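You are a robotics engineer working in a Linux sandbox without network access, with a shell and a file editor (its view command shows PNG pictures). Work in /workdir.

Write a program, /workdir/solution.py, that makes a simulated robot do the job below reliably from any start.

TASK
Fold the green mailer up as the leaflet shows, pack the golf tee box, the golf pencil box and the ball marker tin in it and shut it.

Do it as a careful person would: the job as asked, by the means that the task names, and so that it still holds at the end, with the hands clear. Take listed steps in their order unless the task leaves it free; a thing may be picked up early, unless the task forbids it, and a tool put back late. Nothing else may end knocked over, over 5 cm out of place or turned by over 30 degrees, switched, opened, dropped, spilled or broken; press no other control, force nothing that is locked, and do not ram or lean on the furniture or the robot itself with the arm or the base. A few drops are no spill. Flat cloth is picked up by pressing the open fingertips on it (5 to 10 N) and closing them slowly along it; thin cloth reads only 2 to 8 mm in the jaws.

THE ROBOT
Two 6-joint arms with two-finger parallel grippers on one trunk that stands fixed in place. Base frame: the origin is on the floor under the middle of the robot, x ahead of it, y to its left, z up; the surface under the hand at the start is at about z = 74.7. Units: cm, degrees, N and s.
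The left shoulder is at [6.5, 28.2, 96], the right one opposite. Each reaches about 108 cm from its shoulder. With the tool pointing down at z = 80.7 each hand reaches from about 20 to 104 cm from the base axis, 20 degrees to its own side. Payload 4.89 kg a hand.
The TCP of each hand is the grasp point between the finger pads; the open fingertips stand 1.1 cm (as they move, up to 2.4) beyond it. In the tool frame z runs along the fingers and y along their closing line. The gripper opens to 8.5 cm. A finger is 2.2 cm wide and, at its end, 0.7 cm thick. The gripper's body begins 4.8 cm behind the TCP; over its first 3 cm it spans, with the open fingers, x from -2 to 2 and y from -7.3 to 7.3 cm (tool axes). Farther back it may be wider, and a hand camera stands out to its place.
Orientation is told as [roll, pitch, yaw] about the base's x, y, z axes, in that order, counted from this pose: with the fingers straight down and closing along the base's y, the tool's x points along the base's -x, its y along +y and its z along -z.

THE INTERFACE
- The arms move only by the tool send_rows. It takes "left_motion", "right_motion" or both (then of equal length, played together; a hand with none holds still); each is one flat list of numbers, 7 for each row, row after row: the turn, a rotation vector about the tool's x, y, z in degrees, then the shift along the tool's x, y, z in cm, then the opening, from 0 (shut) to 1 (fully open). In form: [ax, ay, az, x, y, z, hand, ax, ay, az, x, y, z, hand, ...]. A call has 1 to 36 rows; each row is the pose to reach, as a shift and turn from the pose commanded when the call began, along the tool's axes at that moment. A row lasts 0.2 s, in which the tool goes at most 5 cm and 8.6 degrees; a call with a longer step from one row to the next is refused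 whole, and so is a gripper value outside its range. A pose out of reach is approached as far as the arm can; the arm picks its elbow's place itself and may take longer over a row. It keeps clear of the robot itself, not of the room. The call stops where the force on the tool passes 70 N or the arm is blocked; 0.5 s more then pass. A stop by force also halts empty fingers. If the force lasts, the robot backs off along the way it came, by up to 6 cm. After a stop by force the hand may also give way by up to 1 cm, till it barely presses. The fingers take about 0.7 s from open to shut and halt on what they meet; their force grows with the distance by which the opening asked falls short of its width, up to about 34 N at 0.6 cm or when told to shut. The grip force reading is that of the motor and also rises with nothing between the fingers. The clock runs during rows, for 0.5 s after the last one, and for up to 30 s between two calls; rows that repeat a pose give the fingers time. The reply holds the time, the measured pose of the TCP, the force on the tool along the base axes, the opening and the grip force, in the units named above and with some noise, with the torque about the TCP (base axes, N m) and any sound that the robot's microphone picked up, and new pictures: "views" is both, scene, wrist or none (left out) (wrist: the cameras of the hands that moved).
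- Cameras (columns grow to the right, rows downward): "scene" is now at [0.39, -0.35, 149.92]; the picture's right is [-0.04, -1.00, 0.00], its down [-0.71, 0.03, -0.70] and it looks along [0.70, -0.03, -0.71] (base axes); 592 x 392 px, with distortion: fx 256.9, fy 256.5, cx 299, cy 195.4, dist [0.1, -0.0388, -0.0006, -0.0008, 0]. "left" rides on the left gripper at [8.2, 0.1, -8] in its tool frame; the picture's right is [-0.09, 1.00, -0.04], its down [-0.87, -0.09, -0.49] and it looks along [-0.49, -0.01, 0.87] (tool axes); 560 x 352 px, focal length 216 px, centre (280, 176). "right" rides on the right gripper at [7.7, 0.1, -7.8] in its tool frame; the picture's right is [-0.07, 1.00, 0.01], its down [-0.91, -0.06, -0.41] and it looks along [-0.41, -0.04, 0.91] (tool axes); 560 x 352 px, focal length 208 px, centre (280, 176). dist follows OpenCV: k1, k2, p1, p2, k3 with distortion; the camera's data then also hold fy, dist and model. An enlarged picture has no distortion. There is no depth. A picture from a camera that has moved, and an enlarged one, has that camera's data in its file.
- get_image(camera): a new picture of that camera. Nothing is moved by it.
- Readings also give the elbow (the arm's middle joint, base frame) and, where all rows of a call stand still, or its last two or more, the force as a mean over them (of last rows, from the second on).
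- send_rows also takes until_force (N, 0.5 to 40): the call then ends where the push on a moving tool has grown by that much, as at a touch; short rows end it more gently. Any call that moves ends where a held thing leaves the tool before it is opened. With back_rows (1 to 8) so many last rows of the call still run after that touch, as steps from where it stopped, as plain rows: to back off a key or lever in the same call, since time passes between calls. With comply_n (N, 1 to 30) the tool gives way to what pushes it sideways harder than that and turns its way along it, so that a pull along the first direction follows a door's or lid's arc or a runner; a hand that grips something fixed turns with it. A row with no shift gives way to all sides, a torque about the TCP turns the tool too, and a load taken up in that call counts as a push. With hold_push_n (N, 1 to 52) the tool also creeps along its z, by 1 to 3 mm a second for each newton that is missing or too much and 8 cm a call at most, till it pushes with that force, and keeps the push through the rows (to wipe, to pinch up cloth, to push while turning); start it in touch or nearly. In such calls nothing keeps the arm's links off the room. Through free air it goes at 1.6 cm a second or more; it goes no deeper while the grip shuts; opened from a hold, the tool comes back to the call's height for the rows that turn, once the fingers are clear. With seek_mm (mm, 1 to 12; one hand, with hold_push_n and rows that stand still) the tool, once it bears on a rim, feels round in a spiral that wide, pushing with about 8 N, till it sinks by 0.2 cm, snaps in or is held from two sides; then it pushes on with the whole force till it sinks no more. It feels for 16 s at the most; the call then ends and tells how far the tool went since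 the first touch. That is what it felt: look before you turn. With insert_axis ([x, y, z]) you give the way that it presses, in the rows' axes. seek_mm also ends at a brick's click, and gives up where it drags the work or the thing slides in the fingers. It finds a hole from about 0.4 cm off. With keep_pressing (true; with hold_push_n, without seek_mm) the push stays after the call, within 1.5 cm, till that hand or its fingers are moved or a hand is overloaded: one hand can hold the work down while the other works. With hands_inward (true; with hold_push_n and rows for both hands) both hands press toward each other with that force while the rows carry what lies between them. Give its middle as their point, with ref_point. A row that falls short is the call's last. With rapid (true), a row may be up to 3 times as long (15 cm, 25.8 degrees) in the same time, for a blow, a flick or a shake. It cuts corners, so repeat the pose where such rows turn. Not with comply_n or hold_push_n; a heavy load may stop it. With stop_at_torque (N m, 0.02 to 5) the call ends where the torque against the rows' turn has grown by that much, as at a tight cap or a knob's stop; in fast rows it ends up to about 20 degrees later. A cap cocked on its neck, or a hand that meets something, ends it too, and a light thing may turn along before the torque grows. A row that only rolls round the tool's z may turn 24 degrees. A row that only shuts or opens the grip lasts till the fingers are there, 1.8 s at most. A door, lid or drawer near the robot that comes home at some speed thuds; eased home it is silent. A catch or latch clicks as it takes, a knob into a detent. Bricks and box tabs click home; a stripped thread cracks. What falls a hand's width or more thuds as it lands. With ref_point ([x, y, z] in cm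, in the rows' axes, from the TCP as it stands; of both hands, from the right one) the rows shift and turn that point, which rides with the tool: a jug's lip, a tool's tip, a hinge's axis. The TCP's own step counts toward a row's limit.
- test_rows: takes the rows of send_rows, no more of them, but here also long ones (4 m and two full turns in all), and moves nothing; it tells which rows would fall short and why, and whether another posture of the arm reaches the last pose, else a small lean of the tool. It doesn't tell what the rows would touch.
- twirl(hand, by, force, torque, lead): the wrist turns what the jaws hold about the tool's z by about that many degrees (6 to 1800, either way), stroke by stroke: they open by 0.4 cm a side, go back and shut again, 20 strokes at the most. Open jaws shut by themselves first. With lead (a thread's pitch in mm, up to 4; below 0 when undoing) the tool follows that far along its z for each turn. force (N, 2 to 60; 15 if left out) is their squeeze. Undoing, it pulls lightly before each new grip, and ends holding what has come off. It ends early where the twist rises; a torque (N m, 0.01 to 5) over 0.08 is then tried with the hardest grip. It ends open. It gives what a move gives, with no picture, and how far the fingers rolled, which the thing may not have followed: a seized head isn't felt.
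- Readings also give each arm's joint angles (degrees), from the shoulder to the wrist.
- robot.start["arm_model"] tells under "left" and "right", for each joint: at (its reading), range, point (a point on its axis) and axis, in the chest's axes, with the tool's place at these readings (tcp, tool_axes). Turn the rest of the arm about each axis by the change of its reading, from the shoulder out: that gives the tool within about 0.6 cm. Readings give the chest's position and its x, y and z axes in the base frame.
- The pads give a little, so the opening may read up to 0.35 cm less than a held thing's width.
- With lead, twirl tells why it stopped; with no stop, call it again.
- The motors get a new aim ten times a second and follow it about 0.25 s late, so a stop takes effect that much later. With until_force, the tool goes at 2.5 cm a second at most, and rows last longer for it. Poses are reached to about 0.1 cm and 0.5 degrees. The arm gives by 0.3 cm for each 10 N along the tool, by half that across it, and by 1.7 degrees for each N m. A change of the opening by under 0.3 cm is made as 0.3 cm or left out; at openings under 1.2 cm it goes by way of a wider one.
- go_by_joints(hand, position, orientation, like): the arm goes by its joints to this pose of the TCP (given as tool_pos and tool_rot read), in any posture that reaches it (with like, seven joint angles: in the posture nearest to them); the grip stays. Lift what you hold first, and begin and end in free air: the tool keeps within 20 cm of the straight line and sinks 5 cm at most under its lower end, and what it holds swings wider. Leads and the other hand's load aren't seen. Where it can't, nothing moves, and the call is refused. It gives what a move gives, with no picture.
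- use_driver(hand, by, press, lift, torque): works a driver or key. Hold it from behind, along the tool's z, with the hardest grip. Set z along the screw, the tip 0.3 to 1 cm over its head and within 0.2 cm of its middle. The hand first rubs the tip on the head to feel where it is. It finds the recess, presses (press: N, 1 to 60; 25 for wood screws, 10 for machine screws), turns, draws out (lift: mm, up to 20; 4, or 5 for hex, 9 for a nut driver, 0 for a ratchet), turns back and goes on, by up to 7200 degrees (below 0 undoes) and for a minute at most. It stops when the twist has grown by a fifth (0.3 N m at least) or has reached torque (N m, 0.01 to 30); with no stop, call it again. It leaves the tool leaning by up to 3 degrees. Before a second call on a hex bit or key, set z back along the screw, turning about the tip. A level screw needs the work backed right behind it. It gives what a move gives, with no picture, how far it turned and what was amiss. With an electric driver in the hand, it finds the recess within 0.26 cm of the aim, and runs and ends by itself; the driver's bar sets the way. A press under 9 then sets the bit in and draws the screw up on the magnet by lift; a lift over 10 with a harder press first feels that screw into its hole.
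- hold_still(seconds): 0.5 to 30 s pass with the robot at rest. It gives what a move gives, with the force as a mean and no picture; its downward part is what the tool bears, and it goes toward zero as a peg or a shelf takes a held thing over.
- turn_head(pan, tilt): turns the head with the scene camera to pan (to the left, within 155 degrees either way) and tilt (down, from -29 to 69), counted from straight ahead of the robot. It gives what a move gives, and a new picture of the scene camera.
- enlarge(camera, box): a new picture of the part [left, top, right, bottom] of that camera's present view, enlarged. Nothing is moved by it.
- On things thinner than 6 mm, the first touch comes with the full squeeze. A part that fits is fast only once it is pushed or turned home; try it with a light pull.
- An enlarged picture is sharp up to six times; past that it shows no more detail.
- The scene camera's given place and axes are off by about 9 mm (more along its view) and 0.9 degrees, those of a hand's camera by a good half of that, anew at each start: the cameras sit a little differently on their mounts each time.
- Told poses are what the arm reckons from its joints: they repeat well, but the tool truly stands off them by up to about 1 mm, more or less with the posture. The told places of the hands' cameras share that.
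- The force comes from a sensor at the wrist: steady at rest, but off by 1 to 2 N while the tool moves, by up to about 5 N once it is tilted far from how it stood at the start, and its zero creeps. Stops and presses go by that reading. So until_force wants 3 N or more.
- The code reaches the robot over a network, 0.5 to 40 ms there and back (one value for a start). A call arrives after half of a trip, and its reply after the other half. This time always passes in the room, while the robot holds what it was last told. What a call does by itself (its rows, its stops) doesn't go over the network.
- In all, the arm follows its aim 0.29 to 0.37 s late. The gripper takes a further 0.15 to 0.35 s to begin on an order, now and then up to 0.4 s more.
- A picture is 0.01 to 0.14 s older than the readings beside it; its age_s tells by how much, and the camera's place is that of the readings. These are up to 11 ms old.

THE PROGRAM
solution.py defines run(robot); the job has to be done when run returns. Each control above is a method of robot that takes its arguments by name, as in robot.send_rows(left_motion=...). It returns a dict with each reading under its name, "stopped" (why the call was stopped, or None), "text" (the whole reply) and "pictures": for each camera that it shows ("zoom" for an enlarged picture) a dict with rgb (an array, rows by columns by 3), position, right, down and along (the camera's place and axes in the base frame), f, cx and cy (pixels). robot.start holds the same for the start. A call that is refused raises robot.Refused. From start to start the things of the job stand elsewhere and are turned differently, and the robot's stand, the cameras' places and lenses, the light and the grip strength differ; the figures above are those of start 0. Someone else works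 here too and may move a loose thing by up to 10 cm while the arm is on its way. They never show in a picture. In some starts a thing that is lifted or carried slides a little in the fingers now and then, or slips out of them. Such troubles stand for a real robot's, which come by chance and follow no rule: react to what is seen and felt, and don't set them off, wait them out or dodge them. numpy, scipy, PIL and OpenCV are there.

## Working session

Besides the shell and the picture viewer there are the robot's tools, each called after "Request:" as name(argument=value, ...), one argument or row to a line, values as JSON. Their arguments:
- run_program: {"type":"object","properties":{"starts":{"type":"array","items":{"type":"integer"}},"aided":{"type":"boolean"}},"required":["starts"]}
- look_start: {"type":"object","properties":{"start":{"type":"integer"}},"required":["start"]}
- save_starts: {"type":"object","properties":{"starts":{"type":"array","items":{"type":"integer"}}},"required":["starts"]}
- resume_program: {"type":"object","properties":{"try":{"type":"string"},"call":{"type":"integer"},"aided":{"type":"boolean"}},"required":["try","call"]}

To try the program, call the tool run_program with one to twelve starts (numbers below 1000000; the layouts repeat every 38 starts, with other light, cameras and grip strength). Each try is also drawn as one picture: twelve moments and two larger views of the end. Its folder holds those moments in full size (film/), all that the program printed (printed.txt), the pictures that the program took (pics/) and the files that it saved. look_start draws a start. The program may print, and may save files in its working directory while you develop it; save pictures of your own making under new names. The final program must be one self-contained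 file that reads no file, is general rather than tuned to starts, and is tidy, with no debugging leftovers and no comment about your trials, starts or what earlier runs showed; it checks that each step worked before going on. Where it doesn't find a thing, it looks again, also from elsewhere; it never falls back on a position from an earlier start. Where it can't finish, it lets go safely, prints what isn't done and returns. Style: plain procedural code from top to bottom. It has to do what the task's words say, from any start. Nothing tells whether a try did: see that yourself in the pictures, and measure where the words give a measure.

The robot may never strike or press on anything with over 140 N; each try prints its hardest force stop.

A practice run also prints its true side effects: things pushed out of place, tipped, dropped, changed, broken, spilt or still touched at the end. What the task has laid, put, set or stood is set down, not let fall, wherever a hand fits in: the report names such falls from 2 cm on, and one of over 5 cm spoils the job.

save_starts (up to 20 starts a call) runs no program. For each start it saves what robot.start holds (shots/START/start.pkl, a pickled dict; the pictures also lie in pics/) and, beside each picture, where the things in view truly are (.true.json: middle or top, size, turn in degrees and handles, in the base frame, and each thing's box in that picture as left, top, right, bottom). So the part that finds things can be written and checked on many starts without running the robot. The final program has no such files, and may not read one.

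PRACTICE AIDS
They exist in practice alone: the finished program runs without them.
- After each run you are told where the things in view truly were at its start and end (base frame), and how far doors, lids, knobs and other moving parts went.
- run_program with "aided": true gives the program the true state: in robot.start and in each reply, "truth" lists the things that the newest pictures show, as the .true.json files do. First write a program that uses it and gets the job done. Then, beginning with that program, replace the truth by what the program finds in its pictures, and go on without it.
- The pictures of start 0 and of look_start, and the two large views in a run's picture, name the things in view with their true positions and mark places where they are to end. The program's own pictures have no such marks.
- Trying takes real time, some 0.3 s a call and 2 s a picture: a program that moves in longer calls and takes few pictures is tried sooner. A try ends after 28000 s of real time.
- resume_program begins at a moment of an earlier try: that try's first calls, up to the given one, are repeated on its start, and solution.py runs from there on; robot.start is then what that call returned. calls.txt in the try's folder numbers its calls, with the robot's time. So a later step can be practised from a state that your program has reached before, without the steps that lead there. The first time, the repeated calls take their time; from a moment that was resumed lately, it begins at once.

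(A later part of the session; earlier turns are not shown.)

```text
truly, at the end (base frame, cm): green mailer middle [62.6, 12.0, 75.0], turned -90.0 degrees; green mailer inside top [63.0, 12.0, 75.2], turned -90.0 degrees; green mailer left wall top middle [62.6, 20.5, 82.3], turned to 93.2 degrees (shut 90.0, open 0.0); green mailer right wall top middle [62.7, 3.5, 82.3], turned to 89.5 degrees (shut 90.0, open 0.0); green mailer left lid wing middle [62.8, 19.7, 79.4], turned to 90.4 degrees (shut 90.0, open 0.0); green mailer left outer wall middle [62.6, 20.8, 78.7], turned to 89.6 degrees (shut 90.0, open 0.0); green mailer right lid wing middle [62.8, 4.3, 79.4], turned to 89.5 degrees (shut 90.0, open 0.0); green mailer right outer wall middle [62.7, 3.1, 78.7], turned to 89.6 degrees (shut 90.0, open 0.0); green mailer left inner wall middle [62.6, 20.1, 78.7], turned to 86.3 degrees (shut 90.0, open 0.0); green mailer right inner wall middle [62.7, 3.8, 78.7], turned to 89.9 degrees (shut 90.0, open 0.0); green mailer left front ear middle [59.4, 20.5, 78.6], turned to 89.5 degrees (shut 90.0, open 0.0); green mailer left back ear middle [65.6, 20.5, 78.5], turned to 89.5 degrees (shut 90.0, open 0.0); green mailer right front ear middle [59.5, 3.4, 78.6], turned to 89.5 degrees (shut 90.0, open 0.0); green mailer lid middle [62.6, 12.0, 82.1], turned to 91.4 degrees (shut 90.0, open 0.0); green mailer back wall middle [68.2, 12.0, 78.7], turned to 91.0 degrees (shut 90.0, open 0.0); green mailer front wall middle [56.9, 11.9, 78.6], turned to 89.3 degrees (shut 90.0, open 0.0)
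truly, parts that move: green mailer left front ear turns from 90 (shut) to 0 (open) degrees: -0 at the start, -10.1 to 150.1 on the way, 89.5 at the end; green mailer left outer wall turns from 90 (shut) to 0 (open) degrees: -0 at the start, -0.6 to 90.3 on the way, 89.6 at the end; green mailer front wall turns from 90 (shut) to 0 (open) degrees: 0 at the start, 0 to 140 on the way, 89.3 at the end; green mailer left wall top turns from 90 (shut) to 0 (open) degrees: 0 at the start, 0 to 98.1 on the way, 93.2 at the end; green mailer left inner wall turns from 90 (shut) to 0 (open) degrees: 0 at the start, -0.1 to 106.6 on the way, 86.3 at the end; green mailer left back ear turns from 90 (shut) to 0 (open) degrees: 0 at the start, -44.4 to 144.8 on the way, 89.5 at the end; green mailer back wall turns from 90 (shut) to 0 (open) degrees: -0 at the start, -0.3 to 152.2 on the way, 91 at the end; green mailer right front ear turns from 90 (shut) to 0 (open) degrees: -0 at the start, -10.1 to 148.1 on the way, 89.5 at the end
raise the back wall: a move was stopped in row 3 (right hand): the force on the tool passed its limit at 70 N (the readings are from after the stop); the commanded pose is now the measured one

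start 513010: the program ran to its end; ended at 817 s after 359 calls; force stops 0; side effects: none; picture: runs/085_start513010/film.png
truly, at the start (base frame, cm): green mailer middle [41.3, 24.4, 75.2], turned -98.0 degrees; golf tee box middle [56.5, -13.4, 76.3], turned -178.0 degrees; green mailer inside top [41.7, 24.3, 75.3], turned -98.0 degrees; golf pencil box middle [56.9, -5.6, 76.2], turned -41.0 degrees; ball marker tin middle [56.8, 2.9, 76.2], turned 1.0 degrees; green mailer left back ear middle [52.0, 34.0, 75.2], turned to 0.0 degrees (shut 90.0, open 0.0); green mailer back wall middle [50.5, 23.1, 75.2], turned to -0.0 degrees (shut 90.0, open 0.0); green mailer left lid wing middle [61.0, 32.1, 75.2], turned to 0.0 degrees (shut 90.0, open 0.0); green mailer left outer wall middle [43.1, 36.8, 75.2], turned to -0.0 degrees (shut 90.0, open 0.0); green mailer lid middle [59.6, 21.8, 75.2], turned to -0.0 degrees (shut 90.0, open 0.0); green mailer left wall top middle [43.7, 40.7, 75.2], turned to 0.0 degrees (shut 90.0, open 0.0); green mailer left inner wall middle [44.2, 44.6, 75.2], turned to 0.0 degrees (shut 90.0, open 0.0); green mailer right back ear middle [48.8, 12.2, 75.2], turned to 0.0 degrees (shut 90.0, open 0.0); green mailer left front ear middle [33.8, 36.6, 75.2], turned to -0.0 degrees (shut 90.0, open 0.0); green mailer tuck flap middle [68.3, 20.5, 75.2], turned to -0.0 degrees (shut 90.0, open 0.0); green mailer right lid wing middle [58.0, 11.4, 75.2], turned to 0.0 degrees (shut 90.0, open 0.0)
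truly, at the end (base frame, cm): green mailer middle [54.4, 27.0, 75.2], turned -90.0 degrees; green mailer right wall top middle [54.4, 18.4, 82.5], turned to 89.5 degrees (shut 90.0, open 0.0); green mailer left wall top middle [54.3, 35.5, 82.5], turned to 89.2 degrees (shut 90.0, open 0.0); green mailer right lid wing middle [54.6, 19.3, 79.5], turned to 89.8 degrees (shut 90.0, open 0.0); green mailer right outer wall middle [54.4, 18.1, 78.9], turned to 89.6 degrees (shut 90.0, open 0.0); green mailer left lid wing middle [54.5, 34.7, 79.5], turned to 89.2 degrees (shut 90.0, open 0.0); green mailer left outer wall middle [54.3, 35.8, 78.9], turned to 89.6 degrees (shut 90.0, open 0.0); green mailer right inner wall middle [54.4, 18.8, 78.9], turned to 89.9 degrees (shut 90.0, open 0.0); green mailer left inner wall middle [54.3, 35.1, 78.9], turned to 90.3 degrees (shut 90.0, open 0.0); green mailer right front ear middle [51.2, 18.4, 78.7], turned to 89.5 degrees (shut 90.0, open 0.0); green mailer left back ear middle [57.4, 35.5, 78.6], turned to 89.5 degrees (shut 90.0, open 0.0); green mailer left front ear middle [51.2, 35.5, 78.7], turned to 89.5 degrees (shut 90.0, open 0.0); gift tray middle [56.9, -5.6, 75.5], turned -13.0 degrees; green mailer lid middle [54.4, 27.0, 82.2], turned to 91.4 degrees (shut 90.0, open 0.0); green mailer back wall middle [59.9, 27.0, 78.8], turned to 91.0 degrees (shut 90.0, open 0.0); green mailer front wall middle [48.7, 27.0, 78.8], turned to 89.3 degrees (shut 90.0, open 0.0)
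truly, parts that move: green mailer left back ear turns from 90 (shut) to 0 (open) degrees: 0 at the start, -45.7 to 141.1 on the way, 89.5 at the end; green mailer back wall turns from 90 (shut) to 0 (open) degrees: -0 at the start, -0 to 152.5 on the way, 91 at the end; green mailer left lid wing turns from 90 (shut) to 0 (open) degrees: 0 at the start, 0 to 150 on the way, 89.2 at the end; green mailer left outer wall turns from 90 (shut) to 0 (open) degrees: -0 at the start, -0.7 to 90.3 on the way, 89.6 at the end; green mailer lid turns from 90 (shut) to 0 (open) degrees: -0 at the start, -5.3 to 91.4 on the way, 91.4 at the end; green mailer left wall top turns from 90 (shut) to 0 (open) degrees: 0 at the start, 0 to 98 on the way, 89.2 at the end; green mailer left inner wall turns from 90 (shut) to 0 (open) degrees: 0 at the start, 0 to 109.6 on the way, 90.3 at the end; green mailer right back ear turns from 90 (shut) to 0 (open) degrees: 0 at the start, -45.7 to 144.2 on the way, 89.5 at the end

start 532011: the program ran to its end; ended at 766 s after 330 calls; force stops 0; side effects: none; picture: runs/085_start532011/film.png
truly, at the start (base frame, cm): green mailer middle [69.2, 27.1, 75.1], turned -82.0 degrees; golf tee box middle [80.2, -27.5, 76.3], turned 27.0 degrees; green mailer inside top [69.6, 27.1, 75.3], turned -82.0 degrees; golf pencil box middle [79.7, -18.8, 76.2], turned 172.0 degrees; ball marker tin middle [79.6, -11.4, 76.2], turned 140.0 degrees; green mailer left front ear middle [58.5, 36.6, 75.1], turned to -0.0 degrees (shut 90.0, open 0.0); green mailer left outer wall middle [67.4, 39.4, 75.1], turned to -0.0 degrees (shut 90.0, open 0.0); green mailer left wall top middle [66.8, 43.4, 75.1], turned to 0.0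 degrees (shut 90.0, open 0.0); green mailer left inner wall middle [66.2, 47.3, 75.1], turned to 0.0 degrees (shut 90.0, open 0.0); green mailer front wall middle [60.0, 25.7, 75.1], turned to 0.0 degrees (shut 90.0, open 0.0); green mailer left back ear middle [76.6, 39.3, 75.1], turned to 0.0 degrees (shut 90.0, open 0.0); green mailer back wall middle [78.4, 28.4, 75.1], turned to -0.0 degrees (shut 90.0, open 0.0); green mailer right front ear middle [61.7, 14.8, 75.1], turned to -0.0 degrees (shut 90.0, open 0.0); green mailer left lid wing middle [85.9, 40.0, 75.1], turned to 0.0 degrees (shut 90.0, open 0.0); green mailer right outer wall middle [71.0, 14.7, 75.1], turned to -0.0 degrees (shut 90.0, open 0.0); green mailer lid middle [87.4, 29.7, 75.1], turned to -0.0 degrees (shut 90.0, open 0.0)
truly, at the end (base frame, cm): green mailer middle [60.9, 17.8, 75.1], turned -90.0 degrees; green mailer inside top [61.3, 17.8, 75.3], turned -90.0 degrees; ball marker tin middle [63.8, 13.0, 76.1], turned 146.0 degrees; green mailer left wall top middle [60.9, 26.3, 82.4], turned to 93.7 degrees (shut 90.0, open 0.0); green mailer right wall top middle [61.0, 9.3, 82.5], turned to 86.8 degrees (shut 90.0, open 0.0); green mailer left lid wing middle [61.1, 25.6, 79.5], turned to 89.2 degrees (shut 90.0, open 0.0); green mailer left outer wall middle [60.9, 26.7, 78.8], turned to 89.6 degrees (shut 90.0, open 0.0); green mailer right lid wing middle [61.2, 10.1, 79.5], turned to 89.2 degrees (shut 90.0, open 0.0); green mailer right outer wall middle [61.0, 9.0, 78.8], turned to 89.6 degrees (shut 90.0, open 0.0); green mailer left inner wall middle [60.9, 26.0, 78.8], turned to 85.7 degrees (shut 90.0, open 0.0); green mailer right inner wall middle [61.0, 9.7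, 78.9], turned to 92.7 degrees (shut 90.0, open 0.0); green mailer left back ear middle [64.0, 26.4, 78.6], turned to 89.5 degrees (shut 90.0, open 0.0); green mailer left front ear middle [57.7, 26.3, 78.7], turned to 89.5 degrees (shut 90.0, open 0.0); green mailer right front ear middle [57.8, 9.3, 78.7], turned to 89.5 degrees (shut 90.0, open 0.0); green mailer right back ear middle [64.1, 9.3, 78.6], turned to 89.5 degrees (shut 90.0, open 0.0); green mailer lid middle [61.0, 17.8, 82.2], turned to 91.4 degrees (shut 90.0, open 0.0)
truly, parts that move: green mailer left front ear turns from 90 (shut) to 0 (open) degrees: -0 at the start, -11.7 to 150.6 on the way, 89.5 at the end; green mailer left outer wall turns from 90 (shut) to 0 (open) degrees: -0 at the start, -0.4 to 90.2 on the way, 89.6 at the end; green mailer left wall top turns from 90 (shut) to 0 (open) degrees: 0 at the start, 0 to 98.1 on the way, 93.7 at the end; green mailer left inner wall turns from 90 (shut) to 0 (open) degrees: 0 at the start, -0.1 to 109.9 on the way, 85.7 at the end; green mailer front wall turns from 90 (shut) to 0 (open) degrees: 0 at the start, 0 to 140.8 on the way, 89.3 at the end; green mailer left back ear turns from 90 (shut) to 0 (open) degrees: 0 at the start, -41.6 to 144.1 on the way, 89.5 at the end; green mailer back wall turns from 90 (shut) to 0 (open) degrees: -0 at the start, -0 to 151.4 on the way, 91 at the end; green mailer right front ear turns from 90 (shut) to 0 (open) degrees: -0 at the start, -11.7 to 148.2 on the way, 89.5 at the end

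start 551012: the program ran to its end; ended at 828 s after 351 calls; force stops 0; side effects: none; picture: runs/085_start551012/film.png
truly, at the start (base frame, cm): green mailer middle [71.9, 23.5, 75.1], turned -118.0 degrees; golf tee box middle [86.0, -24.7, 76.4], turned -102.0 degrees; green mailer inside top [72.3, 23.4, 75.3], turned -118.0 degrees; golf pencil box middle [84.3, -16.8, 76.2], turned 177.0 degrees; ball marker tin middle [82.5, -9.6, 76.2], turned -116.0 degrees; gift tray middle [82.6, -17.7, 75.5], turned 10.0 degrees; green mailer front wall middle [63.7, 27.8, 75.1], turned to 0.0 degrees (shut 90.0, open 0.0); green mailer left front ear middle [68.9, 37.6, 75.1], turned to -0.0 degrees (shut 90.0, open 0.0); green mailer right front ear middle [58.7, 18.0, 75.1], turned to -0.0 degrees (shut 90.0, open 0.0); green mailer left outer wall middle [77.7, 34.6, 75.1], turned to -0.0 degrees (shut 90.0, open 0.0); green mailer right outer wall middle [66.1, 12.5, 75.1], turned to -0.0 degrees (shut 90.0, open 0.0); green mailer left wall top middle [79.5, 38.2, 75.1], turned to 0.0 degrees (shut 90.0, open 0.0); green mailer back wall middle [80.2, 19.2, 75.1], turned to -0.0 degrees (shut 90.0, open 0.0); green mailer right wall top middle [64.3, 8.9, 75.1], turned to 0.0 degrees (shut 90.0, open 0.0); green mailer left inner wall middle [81.4, 41.6, 75.1], turned to 0.0 degrees (shut 90.0, open 0.0); green mailer left back ear middle [85.1, 29.1, 75.1], turned to 0.0 degrees (shut 90.0, open 0.0)
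truly, at the end (base frame, cm): green mailer middle [65.3, 16.0, 75.1], turned -89.0 degrees; green mailer inside top [65.7, 16.0, 75.3], turned -89.0 degrees; green mailer right wall top middle [65.4, 7.5, 82.5], turned to 86.3 degrees (shut 90.0, open 0.0); green mailer left wall top middle [65.1, 24.5, 82.4], turned to 93.5 degrees (shut 90.0, open 0.0); green mailer right lid wing middle [65.6, 8.3, 79.5], turned to 89.7 degrees (shut 90.0, open 0.0); green mailer right outer wall middle [65.4, 7.1, 78.8], turned to 89.6 degrees (shut 90.0, open 0.0); green mailer left lid wing middle [65.3, 23.7, 79.5], turned to 90.2 degrees (shut 90.0, open 0.0); green mailer left outer wall middle [65.1, 24.8, 78.8], turned to 89.6 degrees (shut 90.0, open 0.0); green mailer right inner wall middle [65.4, 7.8, 78.9], turned to 93.1 degrees (shut 90.0, open 0.0); green mailer left inner wall middle [65.1, 24.1, 78.8], turned to 86.0 degrees (shut 90.0, open 0.0); green mailer right back ear middle [68.5, 7.5, 78.6], turned to 89.5 degrees (shut 90.0, open 0.0); green mailer right front ear middle [62.3, 7.4, 78.7], turned to 89.5 degrees (shut 90.0, open 0.0); green mailer left front ear middle [61.9, 24.4, 78.7], turned to 89.5 degrees (shut 90.0, open 0.0); green mailer left back ear middle [68.1, 24.5, 78.6], turned to 89.5 degrees (shut 90.0, open 0.0); green mailer lid middle [65.3, 16.0, 82.2], turned to 91.4 degrees (shut 90.0, open 0.0); green mailer back wall middle [70.8, 16.1, 78.8], turned to 91.0 degrees (shut 90.0, open 0.0)
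truly, parts that move: green mailer front wall turns from 90 (shut) to 0 (open) degrees: 0 at the start, 0 to 141.9 on the way, 89.3 at the end; green mailer left front ear turns from 90 (shut) to 0 (open) degrees: -0 at the start, -14 to 149.7 on the way, 89.5 at the end; green mailer right front ear turns from 90 (shut) to 0 (open) degrees: -0 at the start, -14 to 148.9 on the way, 89.5 at the end; green mailer left outer wall turns from 90 (shut) to 0 (open) degrees: -0 at the start, -0.6 to 90.3 on the way, 89.6 at the end; green mailer right outer wall turns from 90 (shut) to 0 (open) degrees: -0 at the start, -0 to 90.3 on the way, 89.6 at the end; green mailer left wall top turns from 90 (shut) to 0 (open) degrees: 0 at the start, 0 to 98.1 on the way, 93.5 at the end; green mailer back wall turns from 90 (shut) to 0 (open) degrees: -0 at the start, -0.6 to 151.3 on the way, 91 at the end; green mailer right wall top turns from 90 (shut) to 0 (open) degrees: 0 at the start, 0 to 94.3 on the way, 86.3 at the end

start 570013: the program ran to its end; ended at 855 s after 374 calls; force stops 0; side effects: none; picture: runs/085_start570013/film.png
truly, at the start (base frame, cm): green mailer middle [54.8, 29.8, 75.5], turned -137.0 degrees; golf tee box middle [38.6, -12.4, 76.6], turned 61.0 degrees; green mailer inside top [55.1, 29.5, 75.7], turned -137.0 degrees; golf pencil box middle [45.5, -15.5, 76.5], turned 79.0 degrees; ball marker tin middle [56.2, -18.7, 76.6], turned -153.0 degrees; gift tray middle [47.2, -17.2, 75.9], turned -110.0 degrees; green mailer left wall top middle [66.9, 41.0, 75.5], turned to 0.0 degrees (shut 90.0, open 0.0); green mailer left inner wall middle [69.7, 43.7, 75.5], turned to 0.0 degrees (shut 90.0, open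 0.0); green mailer left outer wall middle [63.9, 38.3, 75.5], turned to -0.0 degrees (shut 90.0, open 0.0); green mailer left front ear middle [56.6, 44.0, 75.5], turned to -0.0 degrees (shut 90.0, open 0.0); green mailer left back ear middle [69.1, 30.6, 75.5], turned to 0.0 degrees (shut 90.0, open 0.0); green mailer front wall middle [48.5, 36.6, 75.5], turned to 0.0 degrees (shut 90.0, open 0.0); green mailer back wall middle [61.2, 23.0, 75.5], turned to -0.0 degrees (shut 90.0, open 0.0); green mailer left lid wing middle [75.0, 23.5, 75.5], turned to 0.0 degrees (shut 90.0, open 0.0); green mailer right lid wing middle [59.7, 9.2, 75.5], turned to 0.0 degrees (shut 90.0, open 0.0); green mailer lid middle [67.4, 16.3, 75.5], turned to -0.0 degrees (shut 90.0, open 0.0)
truly, at the end (base frame, cm): green mailer middle [60.6, 11.9, 75.5], turned -88.0 degrees; golf tee box middle [61.0, 16.5, 76.5], turned 2.0 degrees; green mailer right wall top middle [60.9, 3.4, 82.8], turned to 88.8 degrees (shut 90.0, open 0.0); green mailer left wall top middle [60.4, 20.4, 82.8], turned to 92.6 degrees (shut 90.0, open 0.0); green mailer right lid wing middle [61.0, 4.2, 79.9], turned to 89.2 degrees (shut 90.0, open 0.0); green mailer right outer wall middle [60.9, 3.0, 79.2], turned to 89.6 degrees (shut 90.0, open 0.0); green mailer left lid wing middle [60.6, 19.6, 79.9], turned to 89.2 degrees (shut 90.0, open 0.0); green mailer left outer wall middle [60.4, 20.7, 79.2], turned to 89.6 degrees (shut 90.0, open 0.0); green mailer right inner wall middle [60.8, 3.8, 79.2], turned to 90.7 degrees (shut 90.0, open 0.0); green mailer right front ear middle [57.7, 3.3, 79.1], turned to 89.5 degrees (shut 90.0, open 0.0); green mailer left inner wall middle [60.4, 20.0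, 79.2], turned to 86.9 degrees (shut 90.0, open 0.0); green mailer left back ear middle [63.4, 20.5, 79.0], turned to 89.5 degrees (shut 90.0, open 0.0); green mailer left front ear middle [57.2, 20.3, 79.1], turned to 89.5 degrees (shut 90.0, open 0.0); green mailer lid middle [60.6, 11.9, 82.6], turned to 91.4 degrees (shut 90.0, open 0.0); gift tray middle [47.2, -17.2, 75.9], turned -110.0 degrees; green mailer back wall middle [66.2, 12.0, 79.2], turned to 91.0 degrees (shut 90.0, open 0.0)
truly, parts that move: green mailer left wall top turns from 90 (shut) to 0 (open) degrees: 0 at the start, 0 to 98.1 on the way, 92.6 at the end; green mailer left inner wall turns from 90 (shut) to 0 (open) degrees: 0 at the start, 0 to 109.5 on the way, 86.9 at the end; green mailer left outer wall turns from 90 (shut) to 0 (open) degrees: -0 at the start, -0.7 to 90.3 on the way, 89.6 at the end; green mailer left front ear turns from 90 (shut) to 0 (open) degrees: -0 at the start, -11.8 to 148.4 on the way, 89.5 at the end; green mailer left back ear turns from 90 (shut) to 0 (open) degrees: 0 at the start, -41.4 to 142.7 on the way, 89.5 at the end; green mailer front wall turns from 90 (shut) to 0 (open) degrees: 0 at the start, 0 to 140.8 on the way, 89.3 at the end; green mailer back wall turns from 90 (shut) to 0 (open) degrees: -0 at the start, -0 to 151.3 on the way, 91 at the end; green mailer left lid wing turns from 90 (shut) to 0 (open) degrees: 0 at the start, 0 to 149.9 on the way, 89.2 at the end
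pack the golf pencil box: the golf pencil box is not between the fingers

start 589015: the program ran to its end; ended at 895 s after 399 calls; force stops 0; side effects: none; picture: runs/085_start589015/film.png
truly, at the start (base frame, cm): green mailer middle [82.2, 27.2, 74.6], turned -171.0 degrees; golf tee box middle [75.9, -16.6, 75.8], turned -86.0 degrees; green mailer inside top [82.2, 26.8, 74.7], turned -171.0 degrees; golf pencil box middle [67.8, -21.8, 75.7], turned 75.0 degrees; ball marker tin middle [59.4, -22.3, 75.7], turned -40.0 degrees; gift tray middle [68.9, -21.0, 75.0], turned 113.0 degrees; green mailer right inner wall middle [62.0, 24.0, 74.6], turned to 0.0 degrees (shut 90.0, open 0.0); green mailer right wall top middle [65.9, 24.6, 74.6], turned to 0.0 degrees (shut 90.0, open 0.0); green mailer right outer wall middle [69.8, 25.3, 74.6], turned to -0.0 degrees (shut 90.0, open 0.0); green mailer right back ear middle [72.7, 16.4, 74.6], turned to 0.0 degrees (shut 90.0, open 0.0); green mailer right front ear middle [69.9, 34.5, 74.6], turned to -0.0 degrees (shut 90.0, open 0.0); green mailer right lid wing middle [74.7, 7.4, 74.6], turned to 0.0 degrees (shut 90.0, open 0.0)
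truly, at the end (base frame, cm): green mailer middle [62.9, 11.8, 74.6], turned -88.0 degrees; green mailer inside top [63.3, 11.8, 74.7], turned -88.0 degrees; golf pencil box middle [63.3, 11.4, 75.6], turned 3.0 degrees; ball marker tin middle [65.9, 7.0, 75.6], turned -32.0 degrees; green mailer right wall top middle [63.2, 3.3, 81.9], turned to 87.3 degrees (shut 90.0, open 0.0); green mailer left wall top middle [62.6, 20.3, 81.9], turned to 93.3 degrees (shut 90.0, open 0.0); green mailer right lid wing middle [63.4, 4.0, 78.9], turned to 89.2 degrees (shut 90.0, open 0.0); green mailer right outer wall middle [63.2, 2.9, 78.3], turned to 89.6 degrees (shut 90.0, open 0.0); green mailer left lid wing middle [62.8, 19.5, 78.9], turned to 89.6 degrees (shut 90.0, open 0.0); green mailer left outer wall middle [62.5, 20.6, 78.3], turned to 89.6 degrees (shut 90.0, open 0.0); green mailer right inner wall middle [63.2, 3.6, 78.3], turned to 92.1 degrees (shut 90.0, open 0.0); green mailer right front ear middle [60.1, 3.1, 78.1], turned to 89.5 degrees (shut 90.0, open 0.0); green mailer left inner wall middle [62.6, 19.9, 78.2], turned to 86.1 degrees (shut 90.0, open 0.0); green mailer left front ear middle [59.4, 20.2, 78.1], turned to 89.5 degrees (shut 90.0, open 0.0); green mailer left back ear middle [65.6, 20.4, 78.0], turned to 89.5 degrees (shut 90.0, open 0.0); gift tray middle [68.9, -21.0, 75.0], turned 113.0 degrees
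truly, parts that move: green mailer right inner wall turns from 90 (shut) to 0 (open) degrees: 0 at the start, 0 to 110.8 on the way, 92.1 at the end; green mailer right wall top turns from 90 (shut) to 0 (open) degrees: 0 at the start, 0 to 97.9 on the way, 87.3 at the end; green mailer right outer wall turns from 90 (shut) to 0 (open) degrees: -0 at the start, -0 to 90.3 on the way, 89.6 at the end; green mailer right back ear turns from 90 (shut) to 0 (open) degrees: 0 at the start, -42.5 to 146.2 on the way, 89.5 at the end; green mailer right front ear turns from 90 (shut) to 0 (open) degrees: -0 at the start, -11.4 to 149.4 on the way, 89.5 at the end; green mailer right lid wing turns from 90 (shut) to 0 (open) degrees: 0 at the start, 0 to 151.2 on the way, 89.2 at the end; green mailer left front ear turns from 90 (shut) to 0 (open) degrees: -0 at the start, -11.4 to 151.2 on the way, 89.5 at the end; green mailer left outer wall turns from 90 (shut) to 0 (open) degrees: -0 at the start, -0.6 to 90.1 on the way, 89.6 at the end
lock the left side: the walls and ears are not between the fingers
pack the ball marker tin: the ball marker tin slipped out of the fingers

start 608016: the program ran to its end; ended at 775 s after 331 calls; force stops 0; side effects: none; picture: runs/085_start608016/film.png
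truly, at the start (base frame, cm): green mailer middle [75.5, 27.6, 74.8], turned -74.0 degrees; golf tee box middle [68.7, -9.7, 76.0], turned 0.0 degrees; green mailer inside top [75.8, 27.7, 74.9], turned -74.0 degrees; golf pencil box middle [68.4, -18.9, 75.9], turned 142.0 degrees; ball marker tin middle [65.7, -28.8, 75.9], turned 180.0 degrees; green mailer front wall middle [66.6, 25.0, 74.8], turned to 0.0 degrees (shut 90.0, open 0.0); green mailer left front ear middle [63.6, 35.6, 74.8], turned to -0.0 degrees (shut 90.0, open 0.0); gift tray middle [67.4, -18.5, 75.2], turned -178.0 degrees; green mailer right front ear middle [69.7, 14.4, 74.8], turned to -0.0 degrees (shut 90.0, open 0.0); green mailer left outer wall middle [72.0, 39.6, 74.8], turned to -0.0 degrees (shut 90.0, open 0.0); green mailer left wall top middle [70.8, 43.4, 74.8], turned to 0.0 degrees (shut 90.0, open 0.0); green mailer right outer wall middle [78.9, 15.6, 74.8], turned to -0.0 degrees (shut 90.0, open 0.0); green mailer left inner wall middle [69.8, 47.2, 74.8], turned to 0.0 degrees (shut 90.0, open 0.0); green mailer right wall top middle [80.1, 11.7, 74.8], turned to 0.0 degrees (shut 90.0, open 0.0); green mailer back wall middle [84.4, 30.2, 74.8], turned to -0.0 degrees (shut 90.0, open 0.0); green mailer left back ear middle [81.2, 40.7, 74.8], turned to 0.0 degrees (shut 90.0, open 0.0)
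truly, at the end (base frame, cm): green mailer middle [61.4, 16.1, 74.8], turned -87.0 degrees; green mailer inside top [61.8, 16.1, 74.9], turned -87.0 degrees; green mailer right wall top middle [61.8, 7.6, 82.1], turned to 89.8 degrees (shut 90.0, open 0.0); green mailer left wall top middle [61.0, 24.6, 82.1], turned to 90.0 degrees (shut 90.0, open 0.0); green mailer right lid wing middle [62.0, 8.4, 79.1], turned to 89.6 degrees (shut 90.0, open 0.0); green mailer right outer wall middle [61.8, 7.2, 78.5], turned to 89.6 degrees (shut 90.0, open 0.0); green mailer left lid wing middle [61.3, 23.8, 79.1], turned to 89.6 degrees (shut 90.0, open 0.0); green mailer left outer wall middle [61.0, 24.9, 78.5], turned to 89.6 degrees (shut 90.0, open 0.0); green mailer right inner wall middle [61.8, 8.0, 78.5], turned to 89.6 degrees (shut 90.0, open 0.0); green mailer left inner wall middle [61.0, 24.2, 78.5], turned to 89.5 degrees (shut 90.0, open 0.0); green mailer right back ear middle [64.9, 7.7, 78.2], turned to 89.5 degrees (shut 90.0, open 0.0); green mailer right front ear middle [58.7, 7.4, 78.3], turned to 89.5 degrees (shut 90.0, open 0.0); green mailer left front ear middle [57.9, 24.4, 78.3], turned to 89.5 degrees (shut 90.0, open 0.0); green mailer left back ear middle [64.1, 24.7, 78.2], turned to 89.5 degrees (shut 90.0, open 0.0); green mailer lid middle [61.5, 16.1, 81.8], turned to 91.4 degrees (shut 90.0, open 0.0); gift tray middle [67.4, -18.5, 75.2], turned -178.0 degrees
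truly, parts that move: green mailer front wall turns from 90 (shut) to 0 (open) degrees: 0 at the start, 0 to 141.1 on the way, 89.3 at the end; green mailer left front ear turns from 90 (shut) to 0 (open) degrees: -0 at the start, -12.4 to 148.6 on the way, 89.5 at the end; green mailer right front ear turns from 90 (shut) to 0 (open) degrees: -0 at the start, -12.4 to 149.3 on the way, 89.5 at the end; green mailer left outer wall turns from 90 (shut) to 0 (open) degrees: -0 at the start, -1 to 90.3 on the way, 89.6 at the end; green mailer left wall top turns from 90 (shut) to 0 (open) degrees: 0 at the start, 0 to 98.1 on the way, 90 at the end; green mailer right outer wall turns from 90 (shut) to 0 (open) degrees: -0 at the start, -0 to 90.3 on the way, 89.6 at the end; green mailer left inner wall turns from 90 (shut) to 0 (open) degrees: 0 at the start, 0 to 109.5 on the way, 89.5 at the end; green mailer right wall top turns from 90 (shut) to 0 (open) degrees: 0 at the start, 0 to 95 on the way, 89.8 at the end
```

```bash
cd /workdir; python3 dev/ends.py 085; cat dev/ends.py; ls runs/085_start418001/pics | tail -30; tail -32 runs/085_start418001/calls.txt | cut -c1-200
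```

```text
import sys,glob,os,re,json
import numpy as np
from PIL import Image, ImageDraw
run=sys.argv[1]
ds=sorted(glob.glob('/workdir/runs/%s_start*'%run),key=lambda d:int(d.split('start')[1]))
W,H=300,210
n=len(ds)
sheet=Image.new('RGB',(W*6,H*((n+1)//2)))
for i,d in enumerate(ds):
    ps=sorted(glob.glob(d+'/pics/*_zoom.png'))
    num=[int(os.path.basename(p)[:3]) for p in ps]
    # last lone zoom that is followed by triples only
    lone=[k for k in range(len(ps)) if (k==0 or num[k]-num[k-1]>2) and k+1<len(ps) and num[k+1]-num[k]>2]
    for j,p in enumerate((ps[lone[-1]],ps[-3],ps[-1])):
        im=Image.open(p).convert('RGB'); im.thumbnail((W,H))
        sheet.paste(im,((i%2*3+j)*W,i//2*H))
    ImageDraw.Draw(sheet).text((i%2*3*W+4,i//2*H+4),d.split('_')[-1],fill=(255,255,0))
sheet.save('/workdir/pics/s.png')
350_zoom.json
350_zoom.png
351_zoom.json
351_zoom.png
352_zoom.json
352_zoom.png
366_zoom.json
366_zoom.png
367_zoom.json
367_zoom.png
368_zoom.json
368_zoom.png
383_zoom.json
383_zoom.png
384_zoom.json
384_zoom.png
385_zoom.json
385_zoom.png
390_zoom.json
390_zoom.png
391_zoom.json
391_zoom.png
392_zoom.json
392_zoom.png
397_zoom.json
397_zoom.png
398_zoom.json
398_zoom.png
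399_zoom.json
399_zoom.png
327 744.0 s send_rows
328 750.0 s send_rows
329 751.5 s send_rows
330 752.3 s send_rows
331 757.9 s send_rows
332 761.8 s send_rows
333 765.4 s send_rows
334 768.2 s send_rows
335 772.6 s send_rows
336 775.5 s send_rows
337 778.3 s send_rows
338 781.9 s send_rows
339 782.9 s hold_still
340 782.9 s enlarge
341 782.9 s enlarge
342 783.0 s enlarge
343 786.5 s send_rows
344 788.1 s send_rows
345 790.6 s send_rows
346 791.6 s hold_still
347 791.6 s enlarge
348 791.6 s enlarge
349 791.6 s enlarge
350 795.0 s send_rows
351 796.6 s send_rows
352 798.1 s send_rows
353 799.1 s hold_still
354 799.1 s enlarge
355 799.1 s enlarge
356 799.1 s enlarge
357 802.7 s send_rows
358 804.3 s send_rows
```

View /workdir/pics/s.png

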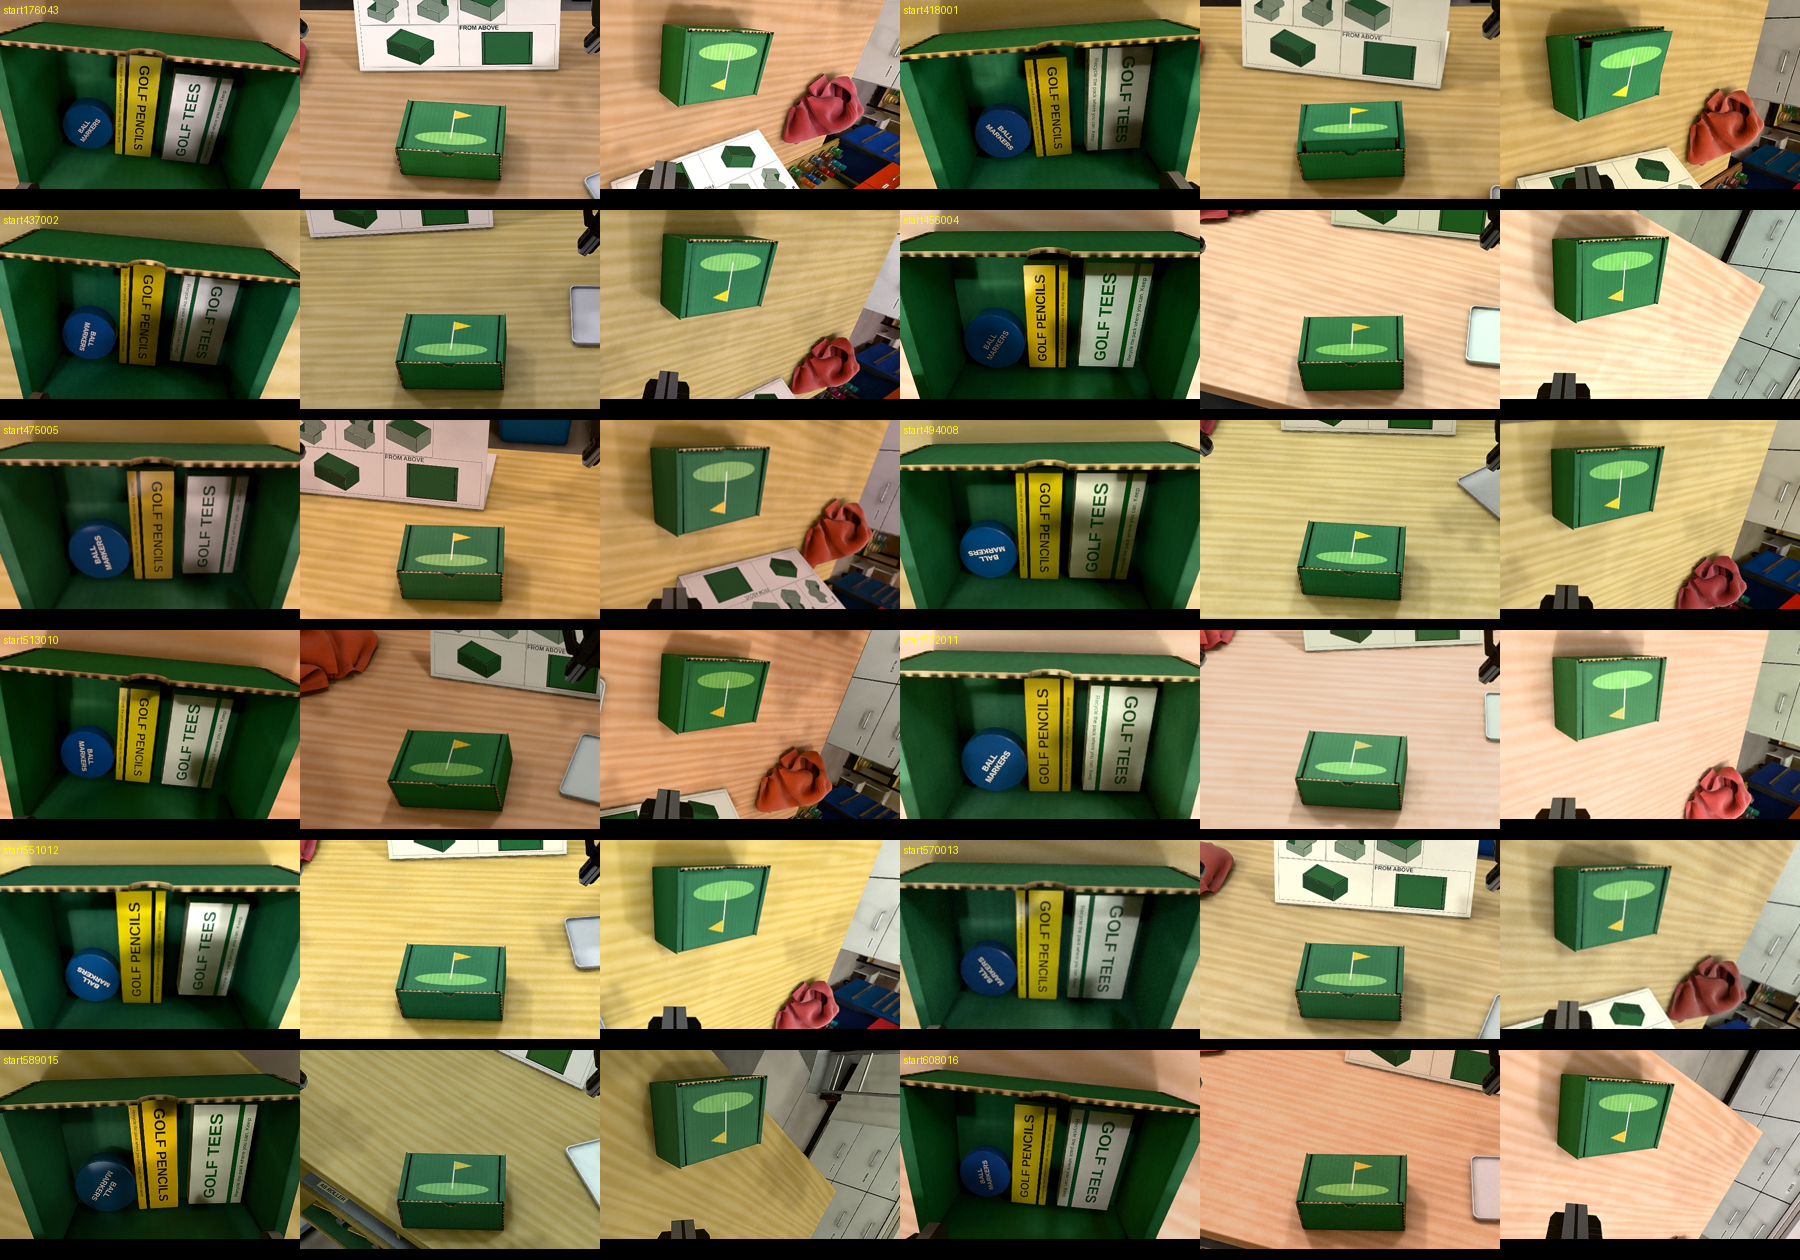

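```bash
cd /workdir; ls runs/085_start418001/pics/*.png | sed 's/.*\///' | tr '\n' ' '; cat dev/cat.py; sed -n 215,330p runs/085_start418001/calls.txt | awk '{printf "%s:%s:%s ", $1,$2,substr($4,1,4)}'
```

```text
000_left.png 000_right.png 000_scene.png 002_scene.png 005_left.png 006_right.png 019_scene.png 022_left.png 023_right.png 027_zoom.png 028_zoom.png 029_zoom.png 037_zoom.png 052_zoom.png 053_zoom.png 054_zoom.png 095_zoom.png 096_zoom.png 098_zoom.png 112_zoom.png 113_zoom.png 114_zoom.png 133_zoom.png 134_zoom.png 135_zoom.png 154_zoom.png 155_zoom.png 156_zoom.png 188_zoom.png 189_zoom.png 190_zoom.png 217_zoom.png 218_zoom.png 219_zoom.png 231_zoom.png 232_zoom.png 233_zoom.png 234_zoom.png 235_zoom.png 236_zoom.png 238_zoom.png 241_zoom.png 244_zoom.png 260_zoom.png 263_zoom.png 264_zoom.png 265_zoom.png 266_zoom.png 269_zoom.png 272_zoom.png 280_right.png 289_zoom.png 292_zoom.png 293_zoom.png 294_zoom.png 295_zoom.png 299_zoom.png 302_zoom.png 309_right.png 317_zoom.png 320_zoom.png 321_zoom.png 322_zoom.png 335_zoom.png 336_zoom.png 337_zoom.png 350_zoom.png 351_zoom.png 352_zoom.png 366_zoom.png 367_zoom.png 368_zoom.png 383_zoom.png 384_zoom.png 385_zoom.png 390_zoom.png 391_zoom.png 392_zoom.png 397_zoom.png 398_zoom.png 399_zoom.png import sys, glob
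from PIL import Image
ims = [Image.open(glob.glob('/workdir/runs/'+a)[0]).convert('RGB') for a in sys.argv[1:]]
for i in ims: i.thumbnail((520, 345))
n = 3 if len(ims) != 4 else 2
W = Image.new('RGB', (520*min(n, len(ims)), 345*((len(ims)+n-1)//n)))
for k, i in enumerate(ims): W.paste(i, (k % n*520, k//n*345))
W.save('/workdir/pics/s.png')
215:512.3:send 216:517.7:send 217:519.5:send 218:520.9:send 219:523.7:send 220:525.2:send 221:527.4:send 222:529.2:send 223:530.2:hold 224:530.2:enla 225:532.3:send 226:533.3:hold 227:533.3:enla 228:533.4:enla 229:533.4:enla 230:534.0:enla 231:536.8:send 232:537.8:hold 233:537.8:enla 234:540.1:send 235:541.1:hold 236:541.1:enla 237:543.4:send 238:545.4:send 239:547.2:send 240:548.5:send 241:551.3:send 242:553.9:send 243:553.9:get_ 244:559.7:send 245:560.9:send 246:562.4:send 247:565.4:send 248:566.8:send 249:569.0:send 250:570.7:send 251:571.7:hold 252:571.7:enla 253:574.5:send 254:575.5:hold 255:575.5:enla 256:575.5:enla 257:575.5:enla 258:576.0:enla 259:578.9:send 260:579.9:hold 261:579.9:enla 262:582.1:send 263:583.1:hold 264:583.1:enla 265:585.5:send 266:587.3:send 267:589.4:send 268:590.6:send 269:594.0:send 270:596.5:send 271:596.5:get_ 272:602.4:send 273:603.8:send 274:605.2:send 275:607.5:send 276:609.1:send 277:610.1:hold 278:610.1:enla 279:612.8:send 280:613.8:hold 281:613.8:enla 282:613.8:enla 283:613.8:enla 284:619.1:send 285:622.1:send 286:624.1:send 287:624.9:send 288:627.4:send 289:632.4:send 290:642.9:hold 291:645.7:send 292:648.6:send 293:652.2:send 294:653.2:hold 295:653.2:enla 296:653.2:enla 297:653.2:enla 298:659.0:send 299:662.1:send 300:664.1:send 301:665.0:send 302:667.4:send 303:672.4:send 304:682.9:hold 305:685.8:send 306:688.6:send 307:692.2:send 308:693.2:hold 309:693.2:enla 310:693.2:enla 311:693.2:enla 312:695.9:send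 313:702.0:send 314:703.4:send 315:704.2:send 316:709.5:send 317:711.7:send 318:717.1:send 319:727.6:hold 320:733.5:send 321:735.6:send 322:740.4:send 323:741.4:hold 324:741.4:enla 325:741.4:enla 326:741.4:enla 327:744.0:send 328:750.0:send 329:751.5:send 330:752.3:send 
```

```bash
cd /workdir && d=085_start418001/pics; python3 dev/cat.py $d/269_zoom.png $d/272_zoom.png $d/280_right.png $d/289_zoom.png $d/317_zoom.png $d/383_zoom.png
```

```text
(no output)
```

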